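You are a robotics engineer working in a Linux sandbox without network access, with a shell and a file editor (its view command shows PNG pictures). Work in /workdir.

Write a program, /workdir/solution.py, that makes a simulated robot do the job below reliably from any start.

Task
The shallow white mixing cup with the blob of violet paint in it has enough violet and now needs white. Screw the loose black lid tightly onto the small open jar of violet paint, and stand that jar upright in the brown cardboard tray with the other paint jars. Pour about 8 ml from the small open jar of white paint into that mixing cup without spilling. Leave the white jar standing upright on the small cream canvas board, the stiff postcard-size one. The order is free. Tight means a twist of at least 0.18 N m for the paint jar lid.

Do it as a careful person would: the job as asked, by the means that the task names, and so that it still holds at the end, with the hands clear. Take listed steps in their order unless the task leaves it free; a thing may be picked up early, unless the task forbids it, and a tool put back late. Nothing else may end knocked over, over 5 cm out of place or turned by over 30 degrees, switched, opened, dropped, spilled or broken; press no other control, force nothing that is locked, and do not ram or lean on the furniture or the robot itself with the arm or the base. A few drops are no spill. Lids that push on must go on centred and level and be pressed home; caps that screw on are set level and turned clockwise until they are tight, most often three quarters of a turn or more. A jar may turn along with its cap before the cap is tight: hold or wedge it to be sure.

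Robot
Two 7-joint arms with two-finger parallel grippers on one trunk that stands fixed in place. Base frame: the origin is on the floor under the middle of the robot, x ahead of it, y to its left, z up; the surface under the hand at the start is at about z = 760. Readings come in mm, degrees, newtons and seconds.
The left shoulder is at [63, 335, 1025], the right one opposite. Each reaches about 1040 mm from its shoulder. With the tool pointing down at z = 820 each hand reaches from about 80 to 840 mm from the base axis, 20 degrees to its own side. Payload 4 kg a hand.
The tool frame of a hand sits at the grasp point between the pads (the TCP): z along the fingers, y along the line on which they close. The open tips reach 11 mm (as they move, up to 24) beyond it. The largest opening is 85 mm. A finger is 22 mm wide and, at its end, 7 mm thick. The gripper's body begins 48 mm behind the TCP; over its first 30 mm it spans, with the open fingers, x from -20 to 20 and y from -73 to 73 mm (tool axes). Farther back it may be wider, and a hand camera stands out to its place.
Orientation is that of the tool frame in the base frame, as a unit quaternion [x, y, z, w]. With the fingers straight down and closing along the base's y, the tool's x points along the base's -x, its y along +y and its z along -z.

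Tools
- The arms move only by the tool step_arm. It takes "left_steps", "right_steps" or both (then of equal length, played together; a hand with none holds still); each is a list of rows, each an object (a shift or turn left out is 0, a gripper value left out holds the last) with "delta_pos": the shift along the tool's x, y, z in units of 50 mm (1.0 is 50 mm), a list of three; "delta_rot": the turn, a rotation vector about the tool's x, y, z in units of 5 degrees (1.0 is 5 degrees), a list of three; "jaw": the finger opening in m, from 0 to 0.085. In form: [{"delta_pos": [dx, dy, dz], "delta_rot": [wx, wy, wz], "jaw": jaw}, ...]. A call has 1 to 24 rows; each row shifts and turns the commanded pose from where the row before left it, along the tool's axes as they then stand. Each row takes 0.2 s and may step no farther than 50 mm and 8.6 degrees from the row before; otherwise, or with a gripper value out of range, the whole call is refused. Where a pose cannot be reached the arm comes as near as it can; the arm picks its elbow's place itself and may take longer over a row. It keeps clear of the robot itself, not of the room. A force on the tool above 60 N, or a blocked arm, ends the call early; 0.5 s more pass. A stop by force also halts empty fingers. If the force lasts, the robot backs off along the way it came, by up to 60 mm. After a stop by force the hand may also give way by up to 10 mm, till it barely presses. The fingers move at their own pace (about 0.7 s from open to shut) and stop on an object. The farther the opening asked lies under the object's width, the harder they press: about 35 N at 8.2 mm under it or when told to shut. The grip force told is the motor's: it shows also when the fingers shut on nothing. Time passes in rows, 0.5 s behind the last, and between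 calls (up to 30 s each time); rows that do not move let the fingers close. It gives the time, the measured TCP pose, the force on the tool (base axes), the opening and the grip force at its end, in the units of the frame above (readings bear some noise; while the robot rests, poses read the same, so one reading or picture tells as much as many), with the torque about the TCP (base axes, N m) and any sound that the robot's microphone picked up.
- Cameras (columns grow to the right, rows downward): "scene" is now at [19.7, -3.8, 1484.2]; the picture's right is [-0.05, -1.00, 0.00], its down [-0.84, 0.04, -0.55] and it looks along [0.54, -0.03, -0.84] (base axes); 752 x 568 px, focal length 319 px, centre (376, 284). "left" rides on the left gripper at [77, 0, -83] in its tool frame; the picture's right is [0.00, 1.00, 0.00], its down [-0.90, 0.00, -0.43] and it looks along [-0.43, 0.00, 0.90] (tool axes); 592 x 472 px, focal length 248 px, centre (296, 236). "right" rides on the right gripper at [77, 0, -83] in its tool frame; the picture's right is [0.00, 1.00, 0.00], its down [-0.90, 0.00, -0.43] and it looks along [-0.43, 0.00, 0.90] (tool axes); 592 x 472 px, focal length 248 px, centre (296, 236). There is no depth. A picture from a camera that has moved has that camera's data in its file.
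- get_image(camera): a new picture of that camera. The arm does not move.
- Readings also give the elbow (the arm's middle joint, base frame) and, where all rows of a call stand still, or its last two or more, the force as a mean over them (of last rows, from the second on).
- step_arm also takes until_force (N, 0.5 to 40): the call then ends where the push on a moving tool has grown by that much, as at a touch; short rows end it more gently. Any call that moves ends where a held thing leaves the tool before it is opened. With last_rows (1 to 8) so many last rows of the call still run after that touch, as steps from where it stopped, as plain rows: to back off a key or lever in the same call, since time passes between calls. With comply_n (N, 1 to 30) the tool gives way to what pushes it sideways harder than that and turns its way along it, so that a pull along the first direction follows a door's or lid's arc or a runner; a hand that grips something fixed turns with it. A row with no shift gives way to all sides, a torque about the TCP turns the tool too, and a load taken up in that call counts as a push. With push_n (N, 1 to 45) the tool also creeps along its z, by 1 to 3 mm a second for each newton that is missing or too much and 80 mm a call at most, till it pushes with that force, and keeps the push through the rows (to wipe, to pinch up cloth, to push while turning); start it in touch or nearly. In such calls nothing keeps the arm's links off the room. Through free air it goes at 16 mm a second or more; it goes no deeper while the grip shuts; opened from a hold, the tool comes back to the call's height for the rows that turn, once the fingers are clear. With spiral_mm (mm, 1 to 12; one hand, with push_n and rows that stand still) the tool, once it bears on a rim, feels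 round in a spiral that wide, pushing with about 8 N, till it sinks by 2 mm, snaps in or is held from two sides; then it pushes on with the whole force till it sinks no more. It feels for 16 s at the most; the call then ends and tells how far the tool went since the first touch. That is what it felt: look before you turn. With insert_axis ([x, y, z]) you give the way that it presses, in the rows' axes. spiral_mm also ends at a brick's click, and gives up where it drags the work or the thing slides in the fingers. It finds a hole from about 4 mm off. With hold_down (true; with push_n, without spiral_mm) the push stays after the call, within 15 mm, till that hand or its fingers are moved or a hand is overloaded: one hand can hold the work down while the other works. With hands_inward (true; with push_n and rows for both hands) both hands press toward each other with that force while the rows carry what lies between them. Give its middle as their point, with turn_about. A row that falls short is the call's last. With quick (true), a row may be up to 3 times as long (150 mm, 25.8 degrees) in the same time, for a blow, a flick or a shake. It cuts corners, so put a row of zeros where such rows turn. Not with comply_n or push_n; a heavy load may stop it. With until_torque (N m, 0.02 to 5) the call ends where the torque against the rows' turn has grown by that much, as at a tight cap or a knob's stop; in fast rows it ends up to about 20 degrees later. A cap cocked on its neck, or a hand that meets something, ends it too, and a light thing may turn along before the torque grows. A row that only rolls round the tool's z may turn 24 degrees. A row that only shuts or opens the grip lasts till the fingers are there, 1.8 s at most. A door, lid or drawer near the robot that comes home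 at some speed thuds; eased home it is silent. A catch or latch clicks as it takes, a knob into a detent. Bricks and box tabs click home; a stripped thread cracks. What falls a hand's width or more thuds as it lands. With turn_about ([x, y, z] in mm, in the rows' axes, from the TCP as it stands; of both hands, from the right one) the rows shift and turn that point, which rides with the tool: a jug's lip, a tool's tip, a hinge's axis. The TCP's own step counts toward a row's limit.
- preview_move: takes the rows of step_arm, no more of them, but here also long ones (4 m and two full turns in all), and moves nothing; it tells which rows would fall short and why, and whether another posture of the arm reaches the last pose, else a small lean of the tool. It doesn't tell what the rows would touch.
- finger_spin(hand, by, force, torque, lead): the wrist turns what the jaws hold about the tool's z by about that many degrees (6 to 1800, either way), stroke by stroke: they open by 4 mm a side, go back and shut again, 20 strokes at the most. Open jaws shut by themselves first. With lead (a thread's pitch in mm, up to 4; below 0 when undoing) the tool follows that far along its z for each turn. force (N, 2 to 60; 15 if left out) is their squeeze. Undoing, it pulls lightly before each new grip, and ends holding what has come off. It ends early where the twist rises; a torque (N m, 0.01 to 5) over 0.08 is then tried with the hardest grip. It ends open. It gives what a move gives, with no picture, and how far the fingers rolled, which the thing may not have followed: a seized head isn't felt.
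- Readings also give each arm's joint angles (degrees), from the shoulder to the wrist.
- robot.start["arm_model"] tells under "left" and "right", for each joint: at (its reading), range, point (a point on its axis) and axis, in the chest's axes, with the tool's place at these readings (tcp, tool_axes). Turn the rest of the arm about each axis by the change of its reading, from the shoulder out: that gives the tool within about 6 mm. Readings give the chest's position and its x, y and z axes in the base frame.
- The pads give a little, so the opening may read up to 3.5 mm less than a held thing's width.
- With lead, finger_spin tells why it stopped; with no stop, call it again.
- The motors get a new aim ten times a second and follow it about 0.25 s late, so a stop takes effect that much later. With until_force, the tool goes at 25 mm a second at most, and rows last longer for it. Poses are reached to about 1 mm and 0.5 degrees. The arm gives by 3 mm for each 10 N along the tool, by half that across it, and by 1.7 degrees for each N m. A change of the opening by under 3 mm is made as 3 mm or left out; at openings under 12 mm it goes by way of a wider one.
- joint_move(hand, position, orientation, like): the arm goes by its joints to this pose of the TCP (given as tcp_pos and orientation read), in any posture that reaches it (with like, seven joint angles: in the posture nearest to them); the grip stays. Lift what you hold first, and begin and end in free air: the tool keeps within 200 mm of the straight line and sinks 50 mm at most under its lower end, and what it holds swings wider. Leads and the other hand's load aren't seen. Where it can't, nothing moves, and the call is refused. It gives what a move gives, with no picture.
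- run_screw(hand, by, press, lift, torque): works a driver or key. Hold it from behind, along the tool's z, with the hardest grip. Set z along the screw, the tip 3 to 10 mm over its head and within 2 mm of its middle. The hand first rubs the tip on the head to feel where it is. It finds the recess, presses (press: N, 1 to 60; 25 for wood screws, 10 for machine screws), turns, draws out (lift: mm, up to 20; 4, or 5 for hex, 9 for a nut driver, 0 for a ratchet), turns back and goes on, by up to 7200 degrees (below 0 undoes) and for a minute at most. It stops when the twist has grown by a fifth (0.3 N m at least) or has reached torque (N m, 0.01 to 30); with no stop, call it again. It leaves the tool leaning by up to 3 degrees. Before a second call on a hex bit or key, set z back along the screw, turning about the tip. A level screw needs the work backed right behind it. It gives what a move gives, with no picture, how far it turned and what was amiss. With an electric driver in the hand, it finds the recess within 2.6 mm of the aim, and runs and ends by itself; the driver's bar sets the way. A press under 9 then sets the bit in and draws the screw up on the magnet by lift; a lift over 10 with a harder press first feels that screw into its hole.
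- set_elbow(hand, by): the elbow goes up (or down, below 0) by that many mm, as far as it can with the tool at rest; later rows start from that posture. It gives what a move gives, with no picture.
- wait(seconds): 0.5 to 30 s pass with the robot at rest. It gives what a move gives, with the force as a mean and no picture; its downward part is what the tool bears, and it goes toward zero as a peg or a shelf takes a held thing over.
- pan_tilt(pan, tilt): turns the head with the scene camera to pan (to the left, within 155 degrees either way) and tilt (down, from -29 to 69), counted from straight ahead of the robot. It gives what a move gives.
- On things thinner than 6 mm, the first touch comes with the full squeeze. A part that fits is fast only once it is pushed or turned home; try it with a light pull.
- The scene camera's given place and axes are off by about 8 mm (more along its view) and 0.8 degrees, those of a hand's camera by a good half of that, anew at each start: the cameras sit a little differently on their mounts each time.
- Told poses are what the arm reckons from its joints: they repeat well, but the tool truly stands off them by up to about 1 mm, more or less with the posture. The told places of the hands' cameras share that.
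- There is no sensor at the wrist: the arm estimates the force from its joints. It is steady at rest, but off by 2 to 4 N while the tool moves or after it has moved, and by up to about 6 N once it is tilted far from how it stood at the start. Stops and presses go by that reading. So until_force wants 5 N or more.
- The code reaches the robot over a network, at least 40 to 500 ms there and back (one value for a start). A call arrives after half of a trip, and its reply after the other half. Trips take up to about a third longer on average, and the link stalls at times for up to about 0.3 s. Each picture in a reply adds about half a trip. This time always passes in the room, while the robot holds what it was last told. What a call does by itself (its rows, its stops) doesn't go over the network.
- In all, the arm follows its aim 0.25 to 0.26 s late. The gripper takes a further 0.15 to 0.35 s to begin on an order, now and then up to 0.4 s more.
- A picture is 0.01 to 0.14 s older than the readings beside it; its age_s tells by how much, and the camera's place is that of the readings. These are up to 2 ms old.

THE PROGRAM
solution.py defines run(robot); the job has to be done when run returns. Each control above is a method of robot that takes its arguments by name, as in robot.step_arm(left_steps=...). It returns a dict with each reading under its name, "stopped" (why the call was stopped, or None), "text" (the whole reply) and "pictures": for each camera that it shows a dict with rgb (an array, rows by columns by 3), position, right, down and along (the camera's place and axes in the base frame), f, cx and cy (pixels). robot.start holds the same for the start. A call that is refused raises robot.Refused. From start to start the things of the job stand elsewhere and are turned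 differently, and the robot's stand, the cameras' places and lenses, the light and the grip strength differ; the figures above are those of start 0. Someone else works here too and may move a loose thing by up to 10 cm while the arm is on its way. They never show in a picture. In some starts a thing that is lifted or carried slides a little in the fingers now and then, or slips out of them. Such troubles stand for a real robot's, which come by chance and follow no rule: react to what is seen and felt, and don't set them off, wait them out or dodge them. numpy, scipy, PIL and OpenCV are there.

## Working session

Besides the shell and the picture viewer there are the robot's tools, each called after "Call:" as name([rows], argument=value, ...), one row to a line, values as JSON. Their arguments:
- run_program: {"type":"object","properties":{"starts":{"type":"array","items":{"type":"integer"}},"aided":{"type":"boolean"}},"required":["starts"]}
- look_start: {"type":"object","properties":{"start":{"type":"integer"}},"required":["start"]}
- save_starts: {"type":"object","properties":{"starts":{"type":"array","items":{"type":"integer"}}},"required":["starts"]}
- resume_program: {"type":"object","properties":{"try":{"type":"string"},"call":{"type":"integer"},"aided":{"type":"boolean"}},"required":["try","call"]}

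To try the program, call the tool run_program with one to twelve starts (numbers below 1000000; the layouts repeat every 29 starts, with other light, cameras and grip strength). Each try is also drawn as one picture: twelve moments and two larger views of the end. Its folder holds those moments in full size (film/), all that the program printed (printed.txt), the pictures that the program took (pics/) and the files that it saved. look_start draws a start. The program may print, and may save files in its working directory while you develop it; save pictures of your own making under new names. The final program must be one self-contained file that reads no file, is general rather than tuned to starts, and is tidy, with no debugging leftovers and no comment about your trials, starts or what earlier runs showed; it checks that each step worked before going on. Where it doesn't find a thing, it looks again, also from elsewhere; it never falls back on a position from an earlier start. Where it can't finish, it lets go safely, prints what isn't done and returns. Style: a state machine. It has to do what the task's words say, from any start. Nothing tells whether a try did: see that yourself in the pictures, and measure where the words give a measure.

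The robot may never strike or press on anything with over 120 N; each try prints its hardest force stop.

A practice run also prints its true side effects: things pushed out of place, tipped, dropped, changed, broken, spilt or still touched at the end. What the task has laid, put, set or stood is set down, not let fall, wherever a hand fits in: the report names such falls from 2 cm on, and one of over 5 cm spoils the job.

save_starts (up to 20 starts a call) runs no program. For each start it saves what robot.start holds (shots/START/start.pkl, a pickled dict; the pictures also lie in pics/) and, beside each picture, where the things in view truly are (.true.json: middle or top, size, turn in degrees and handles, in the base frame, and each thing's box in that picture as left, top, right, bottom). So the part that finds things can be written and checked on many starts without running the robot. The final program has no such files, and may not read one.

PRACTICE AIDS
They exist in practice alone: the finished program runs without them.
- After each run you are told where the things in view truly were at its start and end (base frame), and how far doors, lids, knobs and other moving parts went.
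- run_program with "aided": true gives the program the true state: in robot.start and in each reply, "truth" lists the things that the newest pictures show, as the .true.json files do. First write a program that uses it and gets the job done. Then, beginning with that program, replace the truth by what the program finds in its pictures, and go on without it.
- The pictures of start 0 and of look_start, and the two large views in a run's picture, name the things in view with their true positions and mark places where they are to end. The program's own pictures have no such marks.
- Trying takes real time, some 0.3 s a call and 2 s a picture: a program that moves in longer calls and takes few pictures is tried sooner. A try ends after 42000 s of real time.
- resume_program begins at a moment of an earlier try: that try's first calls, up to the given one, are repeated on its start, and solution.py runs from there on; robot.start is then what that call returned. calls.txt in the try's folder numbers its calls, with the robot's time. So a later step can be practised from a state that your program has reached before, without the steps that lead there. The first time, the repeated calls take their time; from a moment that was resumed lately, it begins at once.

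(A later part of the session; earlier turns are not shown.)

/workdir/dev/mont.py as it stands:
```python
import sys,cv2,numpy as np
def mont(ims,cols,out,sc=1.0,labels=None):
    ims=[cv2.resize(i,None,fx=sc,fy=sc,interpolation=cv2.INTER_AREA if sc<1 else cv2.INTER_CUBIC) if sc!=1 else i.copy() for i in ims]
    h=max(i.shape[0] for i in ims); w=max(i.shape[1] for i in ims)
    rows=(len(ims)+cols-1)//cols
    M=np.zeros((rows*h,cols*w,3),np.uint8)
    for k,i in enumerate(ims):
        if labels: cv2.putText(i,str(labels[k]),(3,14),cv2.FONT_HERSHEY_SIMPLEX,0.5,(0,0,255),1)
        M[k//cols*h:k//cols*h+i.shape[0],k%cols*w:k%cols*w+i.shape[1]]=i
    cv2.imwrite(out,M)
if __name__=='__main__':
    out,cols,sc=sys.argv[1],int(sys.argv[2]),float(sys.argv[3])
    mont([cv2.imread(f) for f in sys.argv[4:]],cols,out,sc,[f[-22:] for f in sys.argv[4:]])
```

```bash
cd /workdir && cat src/c_arm.py src/d_plan.py src/e_body.py
```

```text
# ---------------------------------------------------------------------------- kinematics

class Arm:
    """One arm's kinematics, for whole arrays of postures (joint angles in radians)."""

    def __init__(self, start, hand):
        model = start["arm_model"][hand]
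        origin, chest = np.array(start["chest position"]), np.array(start["chest axes"])
        self.zero = np.radians(model["at"])
        self.low, self.high = np.radians(model["range"]).T
        self.points = origin + np.array(model["point"]) @ chest
        axes = np.array(model["axis"]) @ chest
        self.axes = axes / length(axes)[:, None]
        self.tcp = origin + np.array(model["tcp"]) @ chest
        self.tool = Rotation.from_matrix((np.array(model["tool_axes"]) @ chest).T).as_matrix()

    def forward(self, posture):
        """The tool's pose, and a point and the axis of each joint."""
        turn = np.broadcast_to(np.eye(3), posture.shape[:-1] + (3, 3))
        shift = np.zeros(posture.shape[:-1] + (3,))
        points, axes = [], []
        for k, (point, axis) in enumerate(zip(self.points, self.axes)):
            points.append(turn @ point + shift)
            axes.append(turn @ axis)
            angle = (posture[..., k] - self.zero[k])[..., None, None]
            cross = np.cross(np.eye(3), axis)
            turn = turn @ (np.eye(3) + np.sin(angle) * cross + (1 - np.cos(angle)) * cross @ cross)
            shift = points[-1] - turn @ point
        return (turn @ self.tcp + shift, turn @ self.tool), np.stack(points, -2), np.stack(axes, -2)

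    def toward(self, posture, pose, free=1.0):
        """One least-motion step toward a pose, as the robot's rows take it."""
        (place, tool), points, axes = self.forward(posture)
        twist = np.cross(tool, pose[1], axis=-2).sum(-1) / 2
        miss = np.concatenate([(pose[0] - place) / 1000, twist], -1)
        rates = np.concatenate([np.cross(axes, (place[:, None] - points) / 1000), axes], -1)
        rates = rates * np.reshape(free, (-1, 1))
        square = np.swapaxes(rates, 1, 2) @ rates + 2e-5 * np.eye(6)
        step = (rates @ np.linalg.solve(square, miss[..., None]))[..., 0]
        return posture + step / np.maximum(abs(step).max(1, keepdims=True) / 0.6, 1)

    def miss(self, posture, pose):
        """How far the tool is from a pose, with a turn counted at a lever of 150 mm."""
        place, tool = self.forward(posture)[0]
        return length(place - pose[0]) + 150 * length(tool - pose[1]).max(-1)

    def postures(self, pose):
        """Postures with the elbow up that reach each of these poses, and their pose's index."""
        swivels = np.radians([-75, -50, -25, 0, 25, 50, 75])
        index = np.repeat(np.arange(len(pose[0])), len(swivels))
        posture = np.tile(np.radians([0, 35, 0, 90, 0, 50, 0]), (len(index), 1))
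        posture[:, 2] = np.tile(swivels, len(pose[0]))
        wrist = pose[0] - WRIST * pose[1][..., 2] - self.points[0]
        posture[:, 0] = -np.radians(azimuth_of(wrist))[index] - 0.7 * posture[:, 2]
        for flipped in (False, True):
            if flipped:
                twin = posture * (1, 1, 1, 1, 1, -1, 1) + (0, 0, 0, 0, np.pi, 0, np.pi)
                posture, index = np.vstack([posture, twin]), np.tile(index, 2)
            aim = pose[0][index], pose[1][index]
            for _ in range(6 if flipped else 26):
                posture = self.toward(posture, aim, free=(1, 1, 0, 1, 1, 1, 1))
        posture = (posture + np.pi) % (2 * np.pi) - np.pi
        good = (self.miss(posture, aim) < 2) & (self.slack(posture) > 5) & (posture[:, 1] > -0.5)
        return posture[good], index[good]

    def slack(self, posture):
        """Degrees left to the nearest joint limit."""
        return np.degrees(np.minimum(posture - self.low, self.high - posture).min(-1))

    def balls(self, posture):
        """Centres of balls of radius LIMB along the arm, from above the elbow to the gripper."""
        (place, tool), points, _ = self.forward(posture)
        shoulder, elbow, wrist = points[..., 1, :], points[..., 3, :], points[..., 5, :]
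        return np.stack([0.3 * shoulder + 0.7 * elbow]
                        + [elbow + share * (wrist - elbow) for share in (0, 0.33, 0.67, 1)]
                        + [place - back * tool[..., 2] for back in (230, 160)], -2)


# ------------------------------------------------------------------------------ planning

CELL = 5.0
CELLS = grid((-100.0, -750.0), (1150.0, 750.0), CELL)
AZIMUTHS = np.arange(-180.0, 180.0, 15.0)
CARRY_HEIGHTS = np.array([15.0, 35.0, 55.0, 75.0, 105.0, 145.0])
TRAVEL_HEIGHT = 190.0

# The lean it is taken with, the thing's foot in the tool frame, the opening on the way to it.
Grip = namedtuple("Grip", "lean foot opening")
BARE = Grip(0.0, np.zeros(3), 85.0)
# Ways to work at one place (an array [way, step] of stances), and what speaks against each.
Stop = namedtuple("Stop", "ways costs")
Plan = namedtuple("Plan", "cost grip posture ways heights")


def make_grip(lean, height, depth, opening):
    """A grip whose axis meets the thing's axis at that height, so far beyond the TCP."""
    return Grip(lean, np.array([0, 0, depth]) - height * UP @ tool_axes(0.0, lean), opening)


def stances(xy, height, azimuth, lean):
    x, y = np.moveaxis(np.asarray(xy, float)[..., :2], -1, 0)
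    return np.stack(np.broadcast_arrays(x, y, height, azimuth, lean), -1)


def raised(stance, by):
    return stance + np.multiply.outer(by, (0, 0, 1, 0, 0))


def pose_of(stance, grip):
    axes = tool_axes(stance[..., 3], stance[..., 4])
    return stance[..., :3] + TABLE * UP - axes @ grip.foot, axes


def stance_of(pose, grip):
    place, axes = pose
    azimuth = azimuth_of(axes[:, 1]) + 90
    lean = np.degrees(np.arctan2(axes[:, 2] @ heading(azimuth), -axes[2, 2]))
    return np.r_[place + axes @ grip.foot - TABLE * UP, azimuth, lean]


def hovering(stance, grip):
    """The stance above and behind this one from which the arm may travel freely."""
    rise = np.maximum(TABLE + TRAVEL_HEIGHT - pose_of(stance, grip)[0][..., 2], 0)
    above = raised(stance, rise)
    back = 0.4 * rise * np.sin(np.radians(stance[..., 4]))
    above[..., :3] -= back[..., None] * heading(stance[..., 3])
    return above


def around(spots, height, lean, costs=0.0):
    """A stop at any of these spots, from any side."""
    ways = stances(np.reshape(spots, (-1, 1, 2)), height, AZIMUTHS, lean)
    return Stop(ways.reshape(-1, 1, 5), (np.zeros(ways.shape[:2]).T + costs).T.ravel())


def hand_balls(opening):
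    """Balls (x, y, z, radius) in the tool frame that fill the hand and the wrist."""
    tip, half = tip_depth(opening), opening / 2
    side = np.array([(6, half + 4, tip - 6, 6), (-6, half + 4, tip - 6, 6),
                     (0, half + 7, tip - 20, 12), (0, half + 12, tip - 38, 14),
                     (0, half + 18, tip - 56, 18), (0, 50, -68, 22), (-34, 18, -92, 20)])
    middle = [(0, 0, -66, 22), (0, 0, -112, 48), (77, 0, -88, 26)]
    middle += [(0, 0, -back, LIMB - 4) for back in (160, 210, 260, WRIST)]
    return np.vstack([side, side * (1, -1, 1, 1), middle])


def load_balls(kind, grip):
    """The same for a thing in the hand."""
    up = UP @ tool_axes(0.0, grip.lean)
    radius, top = ROUND[kind][:, 0].max(), ROUND[kind][-1, 1]
    rim = heading(np.arange(0.0, 360.0, 60.0)) @ tool_axes(0.0, grip.lean) * (radius - 6)
    balls = np.c_[grip.foot + rim + 5 * up, np.full(len(rim), 6.0)]
    return np.vstack([balls, np.r_[grip.foot + max(top - 14, 5) * up, min(radius, top / 2)]])


def penalty(margin, enough):
    """Nothing for enough margin, ever more for less, and infinite for next to none."""
    share = np.clip(margin / enough, 0.01, 1)
    return np.where(share > 0.1, 1 / share - 1, np.inf)


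def clutter_heights(views, known):
    """Heights of the things that play no part in the job, and where there is paper."""
    def shown(colour, height=0.0):
        return np.max([view.share(colour, CELLS, height) for view in views], 0) > 0.6

    bare = shown("bare")
    top = np.zeros(bare.shape, np.uint8)
    outline_cells = np.argwhere(opened(bare, 5))[:, ::-1].astype(np.int32)
    if len(outline_cells):
        cv2.fillConvexPoly(top, cv2.convexHull(outline_cells), 1)
    covered = ~grown(top == 0, 7) & ~bare
    paper = opened(covered & grown(shown("pale"), 11), 125 / CELL)
    paper |= grown(paper, 64 / CELL) & grown(covered & shown("pale"), 3)
    solid = covered & ~paper
    for kind, place in known.items():
        solid &= beyond_edge(kind, place, CELLS) > 10
    solid = cv2.morphologyEx(solid.astype(np.uint8), cv2.MORPH_OPEN, np.ones((2, 2))) > 0
    heights = np.zeros(bare.shape)
    for height in (14.0, 24.0, 36.0, 50.0, 70.0, 95.0, 125.0):
        heights[solid] = height
        solid &= ~shown("bare", height)
    return heights, paper


class Room:
    """Distances to everything that stands on or about the table."""

    def __init__(self, heights):
        x, y = np.moveaxis(CELLS, -1, 0)
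        heights = np.where((x > 660) & (abs(y) > 360) | (x > 1080), 450.0, heights)
        heights[np.hypot(x, y) < 50] = 800.0
        heights[np.hypot(x - 60, abs(y) - 330) < 55] = 320.0
        levels = np.arange(81, dtype=np.float32)[:, None, None] ** 2 / 8
        self.field = np.full((len(levels),) + heights.shape, np.inf, np.float32)
        for height in np.unique(heights[heights > 0]):
            aside = CELL * cv2.distanceTransform((heights < height).astype(np.uint8), cv2.DIST_L2, 5)
            above = np.maximum(levels - np.float32(height), 0)
            np.minimum(self.field, np.maximum(aside - 2, 0) ** 2 + above ** 2, out=self.field)
        self.field = np.sqrt(self.field)

    def distance(self, points):
        level = np.sqrt(8 * np.maximum(points[..., 2:] - TABLE, 0))
        index = np.concatenate([level, (points[..., :2] - CELLS[0, 0]) / CELL], -1)
        index = np.clip(np.rint(index).astype(int), 0, np.array(self.field.shape) - 1)
        return self.field[index[..., 0], index[..., 1], index[..., 2]]

    def clearance(self, pose, balls):
        centres = pose[0][..., None, :] + balls[:, :3] @ np.swapaxes(pose[1], -1, -2)
        return (self.distance(centres) - balls[:, 3]).min(-1)


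class Planner:
    """Chooses, for one arm, from which side to work at each stop and in which posture."""

    def __init__(self, arm, posture, room, other_arm):
        self.arm, self.posture, self.room, self.other_arm = arm, posture, room, other_arm

    def arm_margins(self, postures):
        """Slack of the joints, and room around the limbs."""
        balls = self.arm.balls(postures)
        to_room = np.minimum(self.room.distance(balls), balls[..., 2] - TABLE)[:, :4].min(1)
        to_other = length(balls[:, :, None] - self.other_arm).min((1, 2)) - LIMB
        return np.stack([self.arm.slack(postures), np.minimum(to_room, to_other) - LIMB], 1)

    def follow(self, postures, path, grip):
        """Where these postures end after their paths [path, step], and the cost of that."""
        margins, swing = self.arm_margins(postures), 0.0
        for first, last in zip(np.moveaxis(path, 1, 0), np.moveaxis(path, 1, 0)[1:]):
            steps = int(np.ceil(abs((last - first) / (45, 45, 45, 12, 12)).max()))
            for step in range(1, steps + 1):
                pose = pose_of(first + (last - first) * step / steps, grip)
                before, postures = postures, self.arm.toward(postures, pose)
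                swing = swing + (abs(postures - before).max(1)) ** 2
                margins = np.minimum(margins, self.arm_margins(postures))
                margins[self.arm.miss(postures, pose) > 20] = 0
        return postures, penalty(margins - (4, 0), (22, 70)).sum(1) + 0.3 * swing

    def entry_cost(self, postures):
        """Cost of going to these postures by the joints."""
        margin = np.inf
        for share in np.linspace(0.15, 1, 8):
            between = self.posture + share * (postures - self.posture)
            hand = self.room.clearance(self.arm.forward(between)[0], hand_balls(85.0))
            margin = np.minimum(margin, np.minimum(hand, self.arm_margins(between)[:, 1]))
        return np.minimum(penalty(margin, 50), 8) + 0.1 * abs(postures - self.posture).sum(1)

    def crossing(self, start, end, grip, balls):
        """The best height to carry at between these stances, and its cost."""
        line = start[:, None] + (end - start)[:, None] * np.linspace(0, 1, 24)[:, None]
        heights = np.maximum(CARRY_HEIGHTS[:, None], np.maximum(start[:, 2], end[:, 2]))
        line[..., 2] = 0
        place, axes = pose_of(line, grip)
        costs = np.array([penalty(self.room.clearance((place + h[:, None, None] * UP, axes), balls)
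                                  .min(1), 18) + h / 150 for h in heights])
        return np.take_along_axis(heights, costs.argmin(0)[None], 0)[0], costs.min(0)

    def plan(self, stops, grip, load=None, start=None):
        """The cheapest way through the stops, or None.

        From a start stance the hand goes on as it stands; else it comes in by its joints.
        """
        balls = hand_balls(grip.opening)
        if load:
            balls = np.vstack([balls, load_balls(load, grip)])
        postures, ends, costs = self.posture[None], start, np.zeros(1)
        entries, trails = [None], [[]]
        for stop in stops:
            pose = pose_of(stop.ways, grip)
            own = stop.costs + penalty(self.room.clearance(pose, balls).min(1), 18)
            reach = length(pose[0] - WRIST * pose[1][..., 2] - self.arm.points[1])
            own = own + penalty(np.minimum(reach - 255, 742 - reach).min(1), 40)
            usable = [k for k in np.argsort(own, kind="stable")[:40] if np.isfinite(own[k])]
            if not usable:
                return None
            ways, own = stop.ways[usable], own[usable]
            if ends is None:
                above = hovering(ways[:, 0], grip)
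                postures, way = self.arm.postures(pose_of(above, grip))
                entries, trails = list(postures), [[]] * len(way)
                parent, heights = np.arange(len(way)), above[way, 2]
                costs, path = self.entry_cost(postures), np.hstack([above[way, None], ways[way]])
            else:
                parent, way = np.indices((len(costs), len(ways))).reshape(2, -1)
                first, work = np.reshape(ends, (-1, 5))[parent], ways[way]
                work[..., 3] += 360 * np.round((first[:, 3] - work[:, 0, 3]) / 360)[:, None]
                heights, crossing = self.crossing(first, work[:, 0], grip, balls)
                turn = abs(work[:, 0, 3] - first[:, 3])
                costs = costs[parent] + crossing + np.where(turn < 160, turn / 200, np.inf)
                corners = [first, raised(first, heights - first[:, 2]),
                           raised(work[:, 0], heights - work[:, 0, 2])]
                path = np.hstack([np.stack(corners, 1), work])
            if not len(way):
                return None
            postures, strain = self.follow(postures[parent], path, grip)
            costs = costs + own[way] + strain
            best = [k for k in np.argsort(costs)[:40] if np.isfinite(costs[k])]
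            if not best:
                return None
            entries = [entries[parent[k]] for k in best]
            trails = [trails[parent[k]] + [(ways[way[k]], heights[k])] for k in best]
            postures, ends, costs = postures[best], path[best, -1], costs[best]
        return Plan(costs[0], grip, entries[0], *zip(*trails[0]))


# ----------------------------------------------------------------------------- the robot

def gripper_blocks(opening):
    """Corner points, in the tool frame, of blocks that cover the gripper."""
    def block(x, y, z):
        return np.array(np.meshgrid(x, y, z)).reshape(3, -1).T

    tip, half = tip_depth(opening), opening / 2
    side = [block((-12.5, 12.5), (half - 1, half + 14), (tip + 1, tip - 40)),
            np.vstack([block((-20, 20), (half, half + 33), (tip - 38, tip - 50)),
                       block((-20, 20), (8, 70), (-56,))])]
    return side + [b * (1, -1, 1) for b in side] + [block((-20, 14), (-40, 40), (-47, -60))]


class Body:
    """The robot's controls in terms of stances, and what each hand holds."""

    def __init__(self, robot):
        self.robot = robot
        self.state = robot.start
        self.arms = {hand: Arm(robot.start, hand) for hand in HANDS}
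        self.grip = dict.fromkeys(HANDS, BARE)
        self.holds = dict.fromkeys(HANDS)
        self.told_mount = {}
        for hand in HANDS:
            place, axes = self.pose(hand)
            camera = told_camera(robot.start["pictures"][hand])
            self.told_mount[hand] = (camera[0] - place) @ axes, axes.T @ camera[1]
        self.mount = dict(self.told_mount)

    def call(self, control, **arguments):
        try:
            reply = getattr(self.robot, control)(**arguments)
        except self.robot.Refused as refusal:
            raise Setback(f"{control} was refused: {refusal}") from refusal
        if "left_tcp_pos" in reply:
            self.state = reply
        return reply

    def reading(self, hand, name):
        return np.array(self.state[f"{hand}_{name}"], float)

    def pose(self, hand):
        axes = Rotation.from_quat(self.reading(hand, "orientation")).as_matrix()
        return self.reading(hand, "tcp_pos"), axes

    def posture(self, hand):
        return np.radians(self.reading(hand, "joint angles"))

    def stance(self, hand):
        return stance_of(self.pose(hand), self.grip[hand])

    def width(self, hand):
        return float(self.reading(hand, "gripper_width"))

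    def play(self, hand, rows, **options):
        """Run rows; True if the stop that the options ask for ended them."""
        for first in range(0, len(rows), 24):
            stopped = self.call("step_arm", **{f"{hand}_steps": rows[first:first + 24]},
                                **options)["stopped"]
            if self.holds[hand] and self.width(hand) < 21:
                kind, self.holds[hand] = self.holds[hand], None
                raise Setback(f"the {NAMES[kind]} slipped out of the {hand} hand")
            if stopped and not options:
                raise Setback(f"the {hand} hand was stopped: {stopped}")
            if stopped:
                return True
        return False

    def rows(self, hand, path, pace, turn):
        """Rows that take the grip's foot along straight lines through these stances."""
        grip, (place, axes) = self.grip[hand], self.pose(hand)
        rows = []
        for stance in np.reshape(path, (-1, 5)):
            end_place, end_axes = pose_of(stance, grip)
            foot, first_axes = place + axes @ grip.foot, axes
            shift, spin = end_place + end_axes @ grip.foot - foot, turn_between(axes, end_axes)
            count = int(max(length(shift) / pace, np.degrees(length(spin)) / turn)) + 1
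            for step in range(1, count + 1):
                next_axes = turned(spin * step / count) @ first_axes
                next_place = foot + shift * step / count - next_axes @ grip.foot
                rows.append({"delta_pos": ((next_place - place) @ axes / 50).tolist(),
                             "delta_rot": (np.degrees(spin / count) @ axes / 5).tolist()})
                place, axes = next_place, next_axes
        return rows

    def move(self, hand, path, pace=36.0, turn=7.0, **options):
        """Go through the stances; True if a touch that the options ask for ended it."""
        if self.play(hand, self.rows(hand, path, pace, turn), **options):
            return True
        if length(self.stance(hand)[:3] - np.reshape(path, (-1, 5))[-1, :3]) > 14:
            raise Setback(f"the {hand} hand fell short of its aim")
        return False

    def settle(self, hand, stance, within=0.6):
        """Go to a stance, and correct what is left once the arm is at rest."""
        self.play(hand, self.rows(hand, stance, 20.0, 5.0) + [{}])
        for _ in range(3):
            if length(self.stance(hand)[:3] - stance[:3]) < within:
                break
            self.play(hand, self.rows(hand, stance, 20.0, 5.0) + [{}])

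    def set_opening(self, hand, opening):
        self.play(hand, [{"jaw": opening / 1000}, {}])

    def let_go(self, hand, opening):
        self.holds[hand] = None
        self.set_opening(hand, opening)

    def withdraw(self, hand):
        """Rise clear of what stands between the fingers, and on to the height for travel."""
        stance, grip = self.stance(hand), self.grip[hand]
        if self.pose(hand)[0][2] < TABLE + TRAVEL_HEIGHT - 20:
            clear = raised(stance, np.clip(TABLE + 90 - self.pose(hand)[0][2], 0, 45))
            self.play(hand, self.rows(hand, clear, 15.0, 5.0))
            self.play(hand, self.rows(hand, hovering(clear, grip), 36.0, 7.0))

    def enter(self, hand, plan):
        """Go by the joints to where the plan begins."""
        self.grip[hand] = plan.grip
        place, axes = pose_of(hovering(plan.ways[0][0], plan.grip), plan.grip)
        reply = self.call("joint_move", hand=hand, position=place.tolist(),
                          orientation=Rotation.from_matrix(axes).as_quat().tolist(),
                          like=np.degrees(plan.posture).tolist())
        if reply["stopped"]:
            raise Setback(f"the {hand} arm was stopped: {reply['stopped']}")

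    def photograph(self, hand):
        """A picture from a hand's camera, the tool's pose at that time, and what hides things."""
        picture = self.call("get_image", camera=hand)["pictures"][hand]
        camera, mount = told_camera(picture), self.told_mount[hand]
        axes = camera[1] @ mount[1].T
        pose = camera[0] - axes @ mount[0], axes
        hidden = [pose[0] + block @ axes.T for block in gripper_blocks(self.width(hand))]
        place, axes = self.pose(OTHER[hand])
        blocks = gripper_blocks(self.width(OTHER[hand]))
        blocks.append(np.array(np.meshgrid((-45, 45), (-65, 65), (-56, -350))).reshape(3, -1).T)
        return picture, pose, hidden + [place + block @ axes.T for block in blocks]

    def view(self, hand, photo=None):
        picture, (place, axes), hidden = photo or self.photograph(hand)
        mount = self.mount[hand]
        return View(picture, (place + axes @ mount[0], axes @ mount[1]), hidden)
```

```bash
cd /workdir && cat dev/harness.py dev/off.py dev/t_find.py dev/tab.py; ls runs; ls runs/009_start9
```

```text
# ======================= development harness (not part of the final program)
import pickle as _pk, time as _time, traceback as _tb, sys as _sys
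_LOG = open('log.txt', 'w')
_N = dict(tray='paint tray', cup='mixing cup', board='postcard-size canvas board', violet='violet paint jar', capped='violet paint jar', lid='paint jar lid', white='white paint jar')
class _D: n = 0; truth = []; state = ''; job = None; t0 = _time.time(); all = {}
def _log(*a):
    print(*[np.round(x, 1).tolist() if isinstance(x, np.ndarray) else round(float(x), 2) if isinstance(x, (float, np.floating)) else x for x in a], file=_LOG, flush=True)
def _true(kind, near=None):
    c = [np.array(t.get('centre', t.get('top'))) for t in _D.all.values() if t['name'] == _N[kind]]
    if kind == 'lid': c = [x for x in c if x[2] < 790] or c
    if not c: return None
    return min(c, key=lambda x: length(x[:2] - near[:2])) if near is not None else c[0]
_call = Body.call
def _wcall(self, control, **k):
    r = _call(self, control, **k)
    tr = r.get('truth')
    if control == 'get_image' and tr:
        _D.truth = tr
        for t in tr:
            if t['name'] != 'paint jar lid' or t['centre'][0] < 690 or t['centre'][2] < 785: _D.all[t['name']] = t
    if control != 'get_image':
        h = k.get('hand') or ('right' if 'right_steps' in k else 'left')
        ex = [l[:150] for l in r['text'].split('\n') if not l.startswith(('left_', 'right_', 'left j', 'right j', 'chest', 'head', 'time'))]
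        o = {a: b for a, b in k.items() if a not in ('hand', 'left_steps', 'right_steps', 'position', 'orientation', 'like')}
        _log('   .', r['time'], control[:5], h[0], len(k.get(h + '_steps', [])), o or '', self.stance(h), 'w', self.width(h), r[h + '_gripper_force'], 'F', r[h + '_ft_force'], 'Tz', r['left_ft_torque'][2], r['right_ft_torque'][2], 'q', np.round(r[h + '_joint angles']).astype(int).tolist(), *ex)
    return r
Body.call = _wcall
_photo = Body.photograph
def _wphoto(self, hand):
    p = _photo(self, hand); _D.n += 1
    pic = dict(p[0]); pic['png'] = cv2.imencode('.png', np.ascontiguousarray(pic.pop('rgb')))[1]
    _pk.dump(dict(pic=pic, pose=p[1], hidden=p[2], hand=hand, mount=self.mount[hand], told=self.told_mount[hand], truth=_D.truth, all=dict(_D.all), known=dict(_D.job.known), stance=self.stance(hand), grip=tuple(self.grip[hand]), holds=dict(self.holds), state=_D.state, time=self.state['time']), open(f'v{_D.n:03d}_{_D.state}.pkl', 'wb'))
    _log('  pic', _D.n, hand, *[(t['name'][:6], t['centre'], t['yaw'], t['tilt']) for t in _D.truth if t['name'] == _N.get(self.holds[hand])][:0 if self.holds[hand] == 'lid' else 1])
    return p
Body.photograph = _wphoto
_find = find
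def find(views, kind, known, near=None, within=0.0):
    t = _time.time(); f = _find(views, kind, known, near, within); T = _true(kind, f)
    _log('  find', kind, within, f, 'ERR' if T is not None else '', (f[:2] - T[:2] if f is not None else T) if T is not None else '', f'{_time.time() - t:.1f}s')
    return f
_plan = Planner.plan
def _wplan(self, stops, grip, load=None, start=None):
    t = _time.time(); p = _plan(self, stops, grip, load, start)
    _log('  plan', grip.lean, load, *(['NONE'] if p is None else ['cost', p.cost, *[w[0] for w in p.ways], np.array(p.heights), '' if p.posture is None else np.degrees(p.posture).round()]), f'{_time.time() - t:.1f}s')
    return p
Planner.plan = _wplan
def _wrapfn(name):
    f = globals()[name]
    def w(*a, **k):
        r = f(*a, **k); _log('  ' + name, *(r if isinstance(r, tuple) else [r])); return r
    globals()[name] = w
for _n in ('lid_in_hand', 'mouth_of_jar') + tuple(globals().get('_EXTRA', ())): _wrapfn(_n)
def _wrapstate(name):
    f = getattr(Job, name)
    def w(self):
        _D.state = name; _log('STATE', name, self.body.state['time'], f'real {_time.time() - _D.t0:.0f}')
        try: r = f(self)
        except Setback as e: _log('SETBACK', e); raise
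        if name == 'survey': _pk.dump(dict(mount=self.body.mount, known=self.known, clutter=self.clutter, paper=self.paper, lids=self.tray_lids, start={k: v for k, v in self.body.robot.start.items() if k != 'pictures'}), open(f'survey{self.surveys}.pkl', 'wb'))
        if name in globals().get('_STOP_AFTER', ()): return None
        return r
    setattr(Job, name, w)
for _n in ('survey', 'recover', 'finish', 'hold_jar', 'shift_jar', 'take_lid', 'seat_lid', 'reach_for_lid', 'screw_lid', 'take_capped', 'stow_capped', 'take_white', 'pour', 'place_white', 'turn_lid_over', 'inspect'):
    if hasattr(Job, _n): _wrapstate(_n)
def run(robot):
    _D.job = Job(robot)
    _D.job.done |= set(globals().get('_DONE', ()))
    try: _D.job.run()
    except Exception: _log(_tb.format_exc()); print(_tb.format_exc()[-600:])
    _log('END', _D.job.done, dict(_D.job.setbacks), f'real {_time.time() - _D.t0:.0f}')
"""offline helpers: exec the program, load logged views"""
import pickle,glob,sys,os,time
sys.path.insert(0,'/workdir/dev')
from mont import mont
os.system('cat /workdir/src/[a-z]_*.py > /workdir/dev/prog.py')
exec(open('/workdir/dev/prog.py').read())
N=dict(tray='paint tray',cup='mixing cup',board='postcard-size canvas board',violet='violet paint jar',capped='violet paint jar',lid='paint jar lid',white='white paint jar')
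def loadv(f,mount=None,hide=True):
    d=pickle.load(open(f,'rb')); d['pic']['rgb']=cv2.imdecode(d['pic']['png'],1)
    if mount is None:
        sv=sorted(glob.glob(os.path.dirname(f)+'/survey*.pkl'))
        mount=pickle.load(open(sv[0],'rb'))['mount'][d['hand']] if sv else d['mount']
    P,R=d['pose']; d['view']=View(d['pic'],(P+R@mount[0],R@mount[1]),d['hidden'] if hide else ()); d['bgr']=np.ascontiguousarray(d['pic']['rgb'][:,:,::-1]); d['file']=f
    return d
def survey_views(run): return [loadv(f) for f in sorted(glob.glob(run+'/v*_survey.pkl'))[:6]]
def true_of(d,kind):
    c=[t for t in d['all'].values() if t['name']==N[kind]]
    if not c: return None
    t=c[0]; p=np.array(t.get('centre',t.get('top')))
    return np.r_[p[:2],t['yaw']] if kind in BOXES else p[:2]
def draw(d,pts,height=0,col=(0,0,255),sc=1,img=None,off=(0,0)):
    img=d['bgr'] if img is None else img
    for u in d['view'].project(at_height(pts,height)).reshape(-1,2):
        cv2.circle(img,tuple(np.clip((u-off+.5)*sc-.5,-99,9999).round().astype(int).tolist()),1 if sc>1 else 0,col,-1)
def mapimg(h,paper,known={}):
    im=cv2.applyColorMap(np.clip(h*2,0,255).astype(np.uint8),cv2.COLORMAP_JET); im[h==0]=30; im[paper&(h==0)]=140
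    for k,p in known.items(): im[abs(beyond_edge(k,p,CELLS))<3]=255
    return np.ascontiguousarray(im[::-1,::-1][:200,30:270])
exec(open('dev/off.py').read())
kinds=sys.argv[1].split(',')
for r in sys.argv[2:]:
    ds=survey_views(r)
    if len(ds)<6: continue
    views=[d['view'] for d in ds]; known={}; o=[]
    for k in kinds:
        t=time.time()
        def allowed(c):
            f=np.ones(c.shape[:-1],bool)
            for kk,p in known.items():
                if kk!='board': f&=beyond_edge(kk,p,c)>8
            return f
        search=find_box if k in BOXES else find_round
        p,s=search(views,k,TABLE_AREA,4.0,allowed); f=find(views,k,known); T=true_of(ds[-1],k)
        p2,s2=search(views,k,TABLE_AREA,4.0,lambda c:allowed(c)&(length(c-T[:2])>(70 if k in BOXES else 30))) if T is not None else (None,0)
        if f is not None: known[k]=f
        o.append(f'{k[:3]} {s:.2f}/{s2:.2f} '+('NONE' if f is None else '?' if T is None else '%.0f,%.0f'%tuple(f[:2]-T[:2])))
    print(r[5:],' | '.join(o),flush=True)
import json,pickle
for s in range(32):
    t=json.load(open(f'shots/{s}/pics/000_scene.true.json'))['things']
    d=pickle.load(open(f'shots/{s}/start.pkl','rb'))
    o=[]
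    for n in ['violet paint jar','paint jar lid','paint tray','white paint jar','mixing cup','postcard-size canvas board']:
        for x in t:
            if x['name']==n:
                p=x.get('centre',x.get('top'))
                o.append(f"{n[:6]} {p[0]:.0f},{p[1]:.0f},{p[2]:.0f}"+(f" y{x['yaw']:.0f}" if n[:6] in('paint ','postca') and 'lid' not in n else ''))
    print(s,' | '.join(o))
    print('    ',[round(v) for v in d['left_tcp_pos']],[round(v) for v in d['right_tcp_pos']],d['head pan, tilt'],d['chest position'],d['pictures']['scene']['f'],d['pictures']['left']['f'])
names={}
for s in range(32):
    t=json.load(open(f'shots/{s}/pics/000_scene.true.json'))['things']
    for x in t: names.setdefault(x['name'],set()).add(tuple(x.get('size',[])))
for k,v in names.items(): print(k,v)
003_start0
004_start8
005_start37
005_start66
005_start8
006_start13
006_start18
006_start2
007_start13
007_start18
007_start2
008_start9
009_start0
009_start18
009_start9
calls.txt
film
film.png
log.txt
pics
printed.txt
solution.py
survey1.pkl
survey2.pkl
v001_survey.pkl
v002_survey.pkl
v003_survey.pkl
v004_survey.pkl
v005_survey.pkl
v006_survey.pkl
v007_shift_jar.pkl
v008_shift_jar.pkl
v009_hold_jar.pkl
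v010_hold_jar.pkl
v011_take_lid.pkl
v012_take_lid.pkl
v013_seat_lid.pkl
v014_survey.pkl
v015_survey.pkl
v016_survey.pkl
v017_survey.pkl
v018_survey.pkl
v019_survey.pkl
v020_hold_jar.pkl
v021_hold_jar.pkl
```

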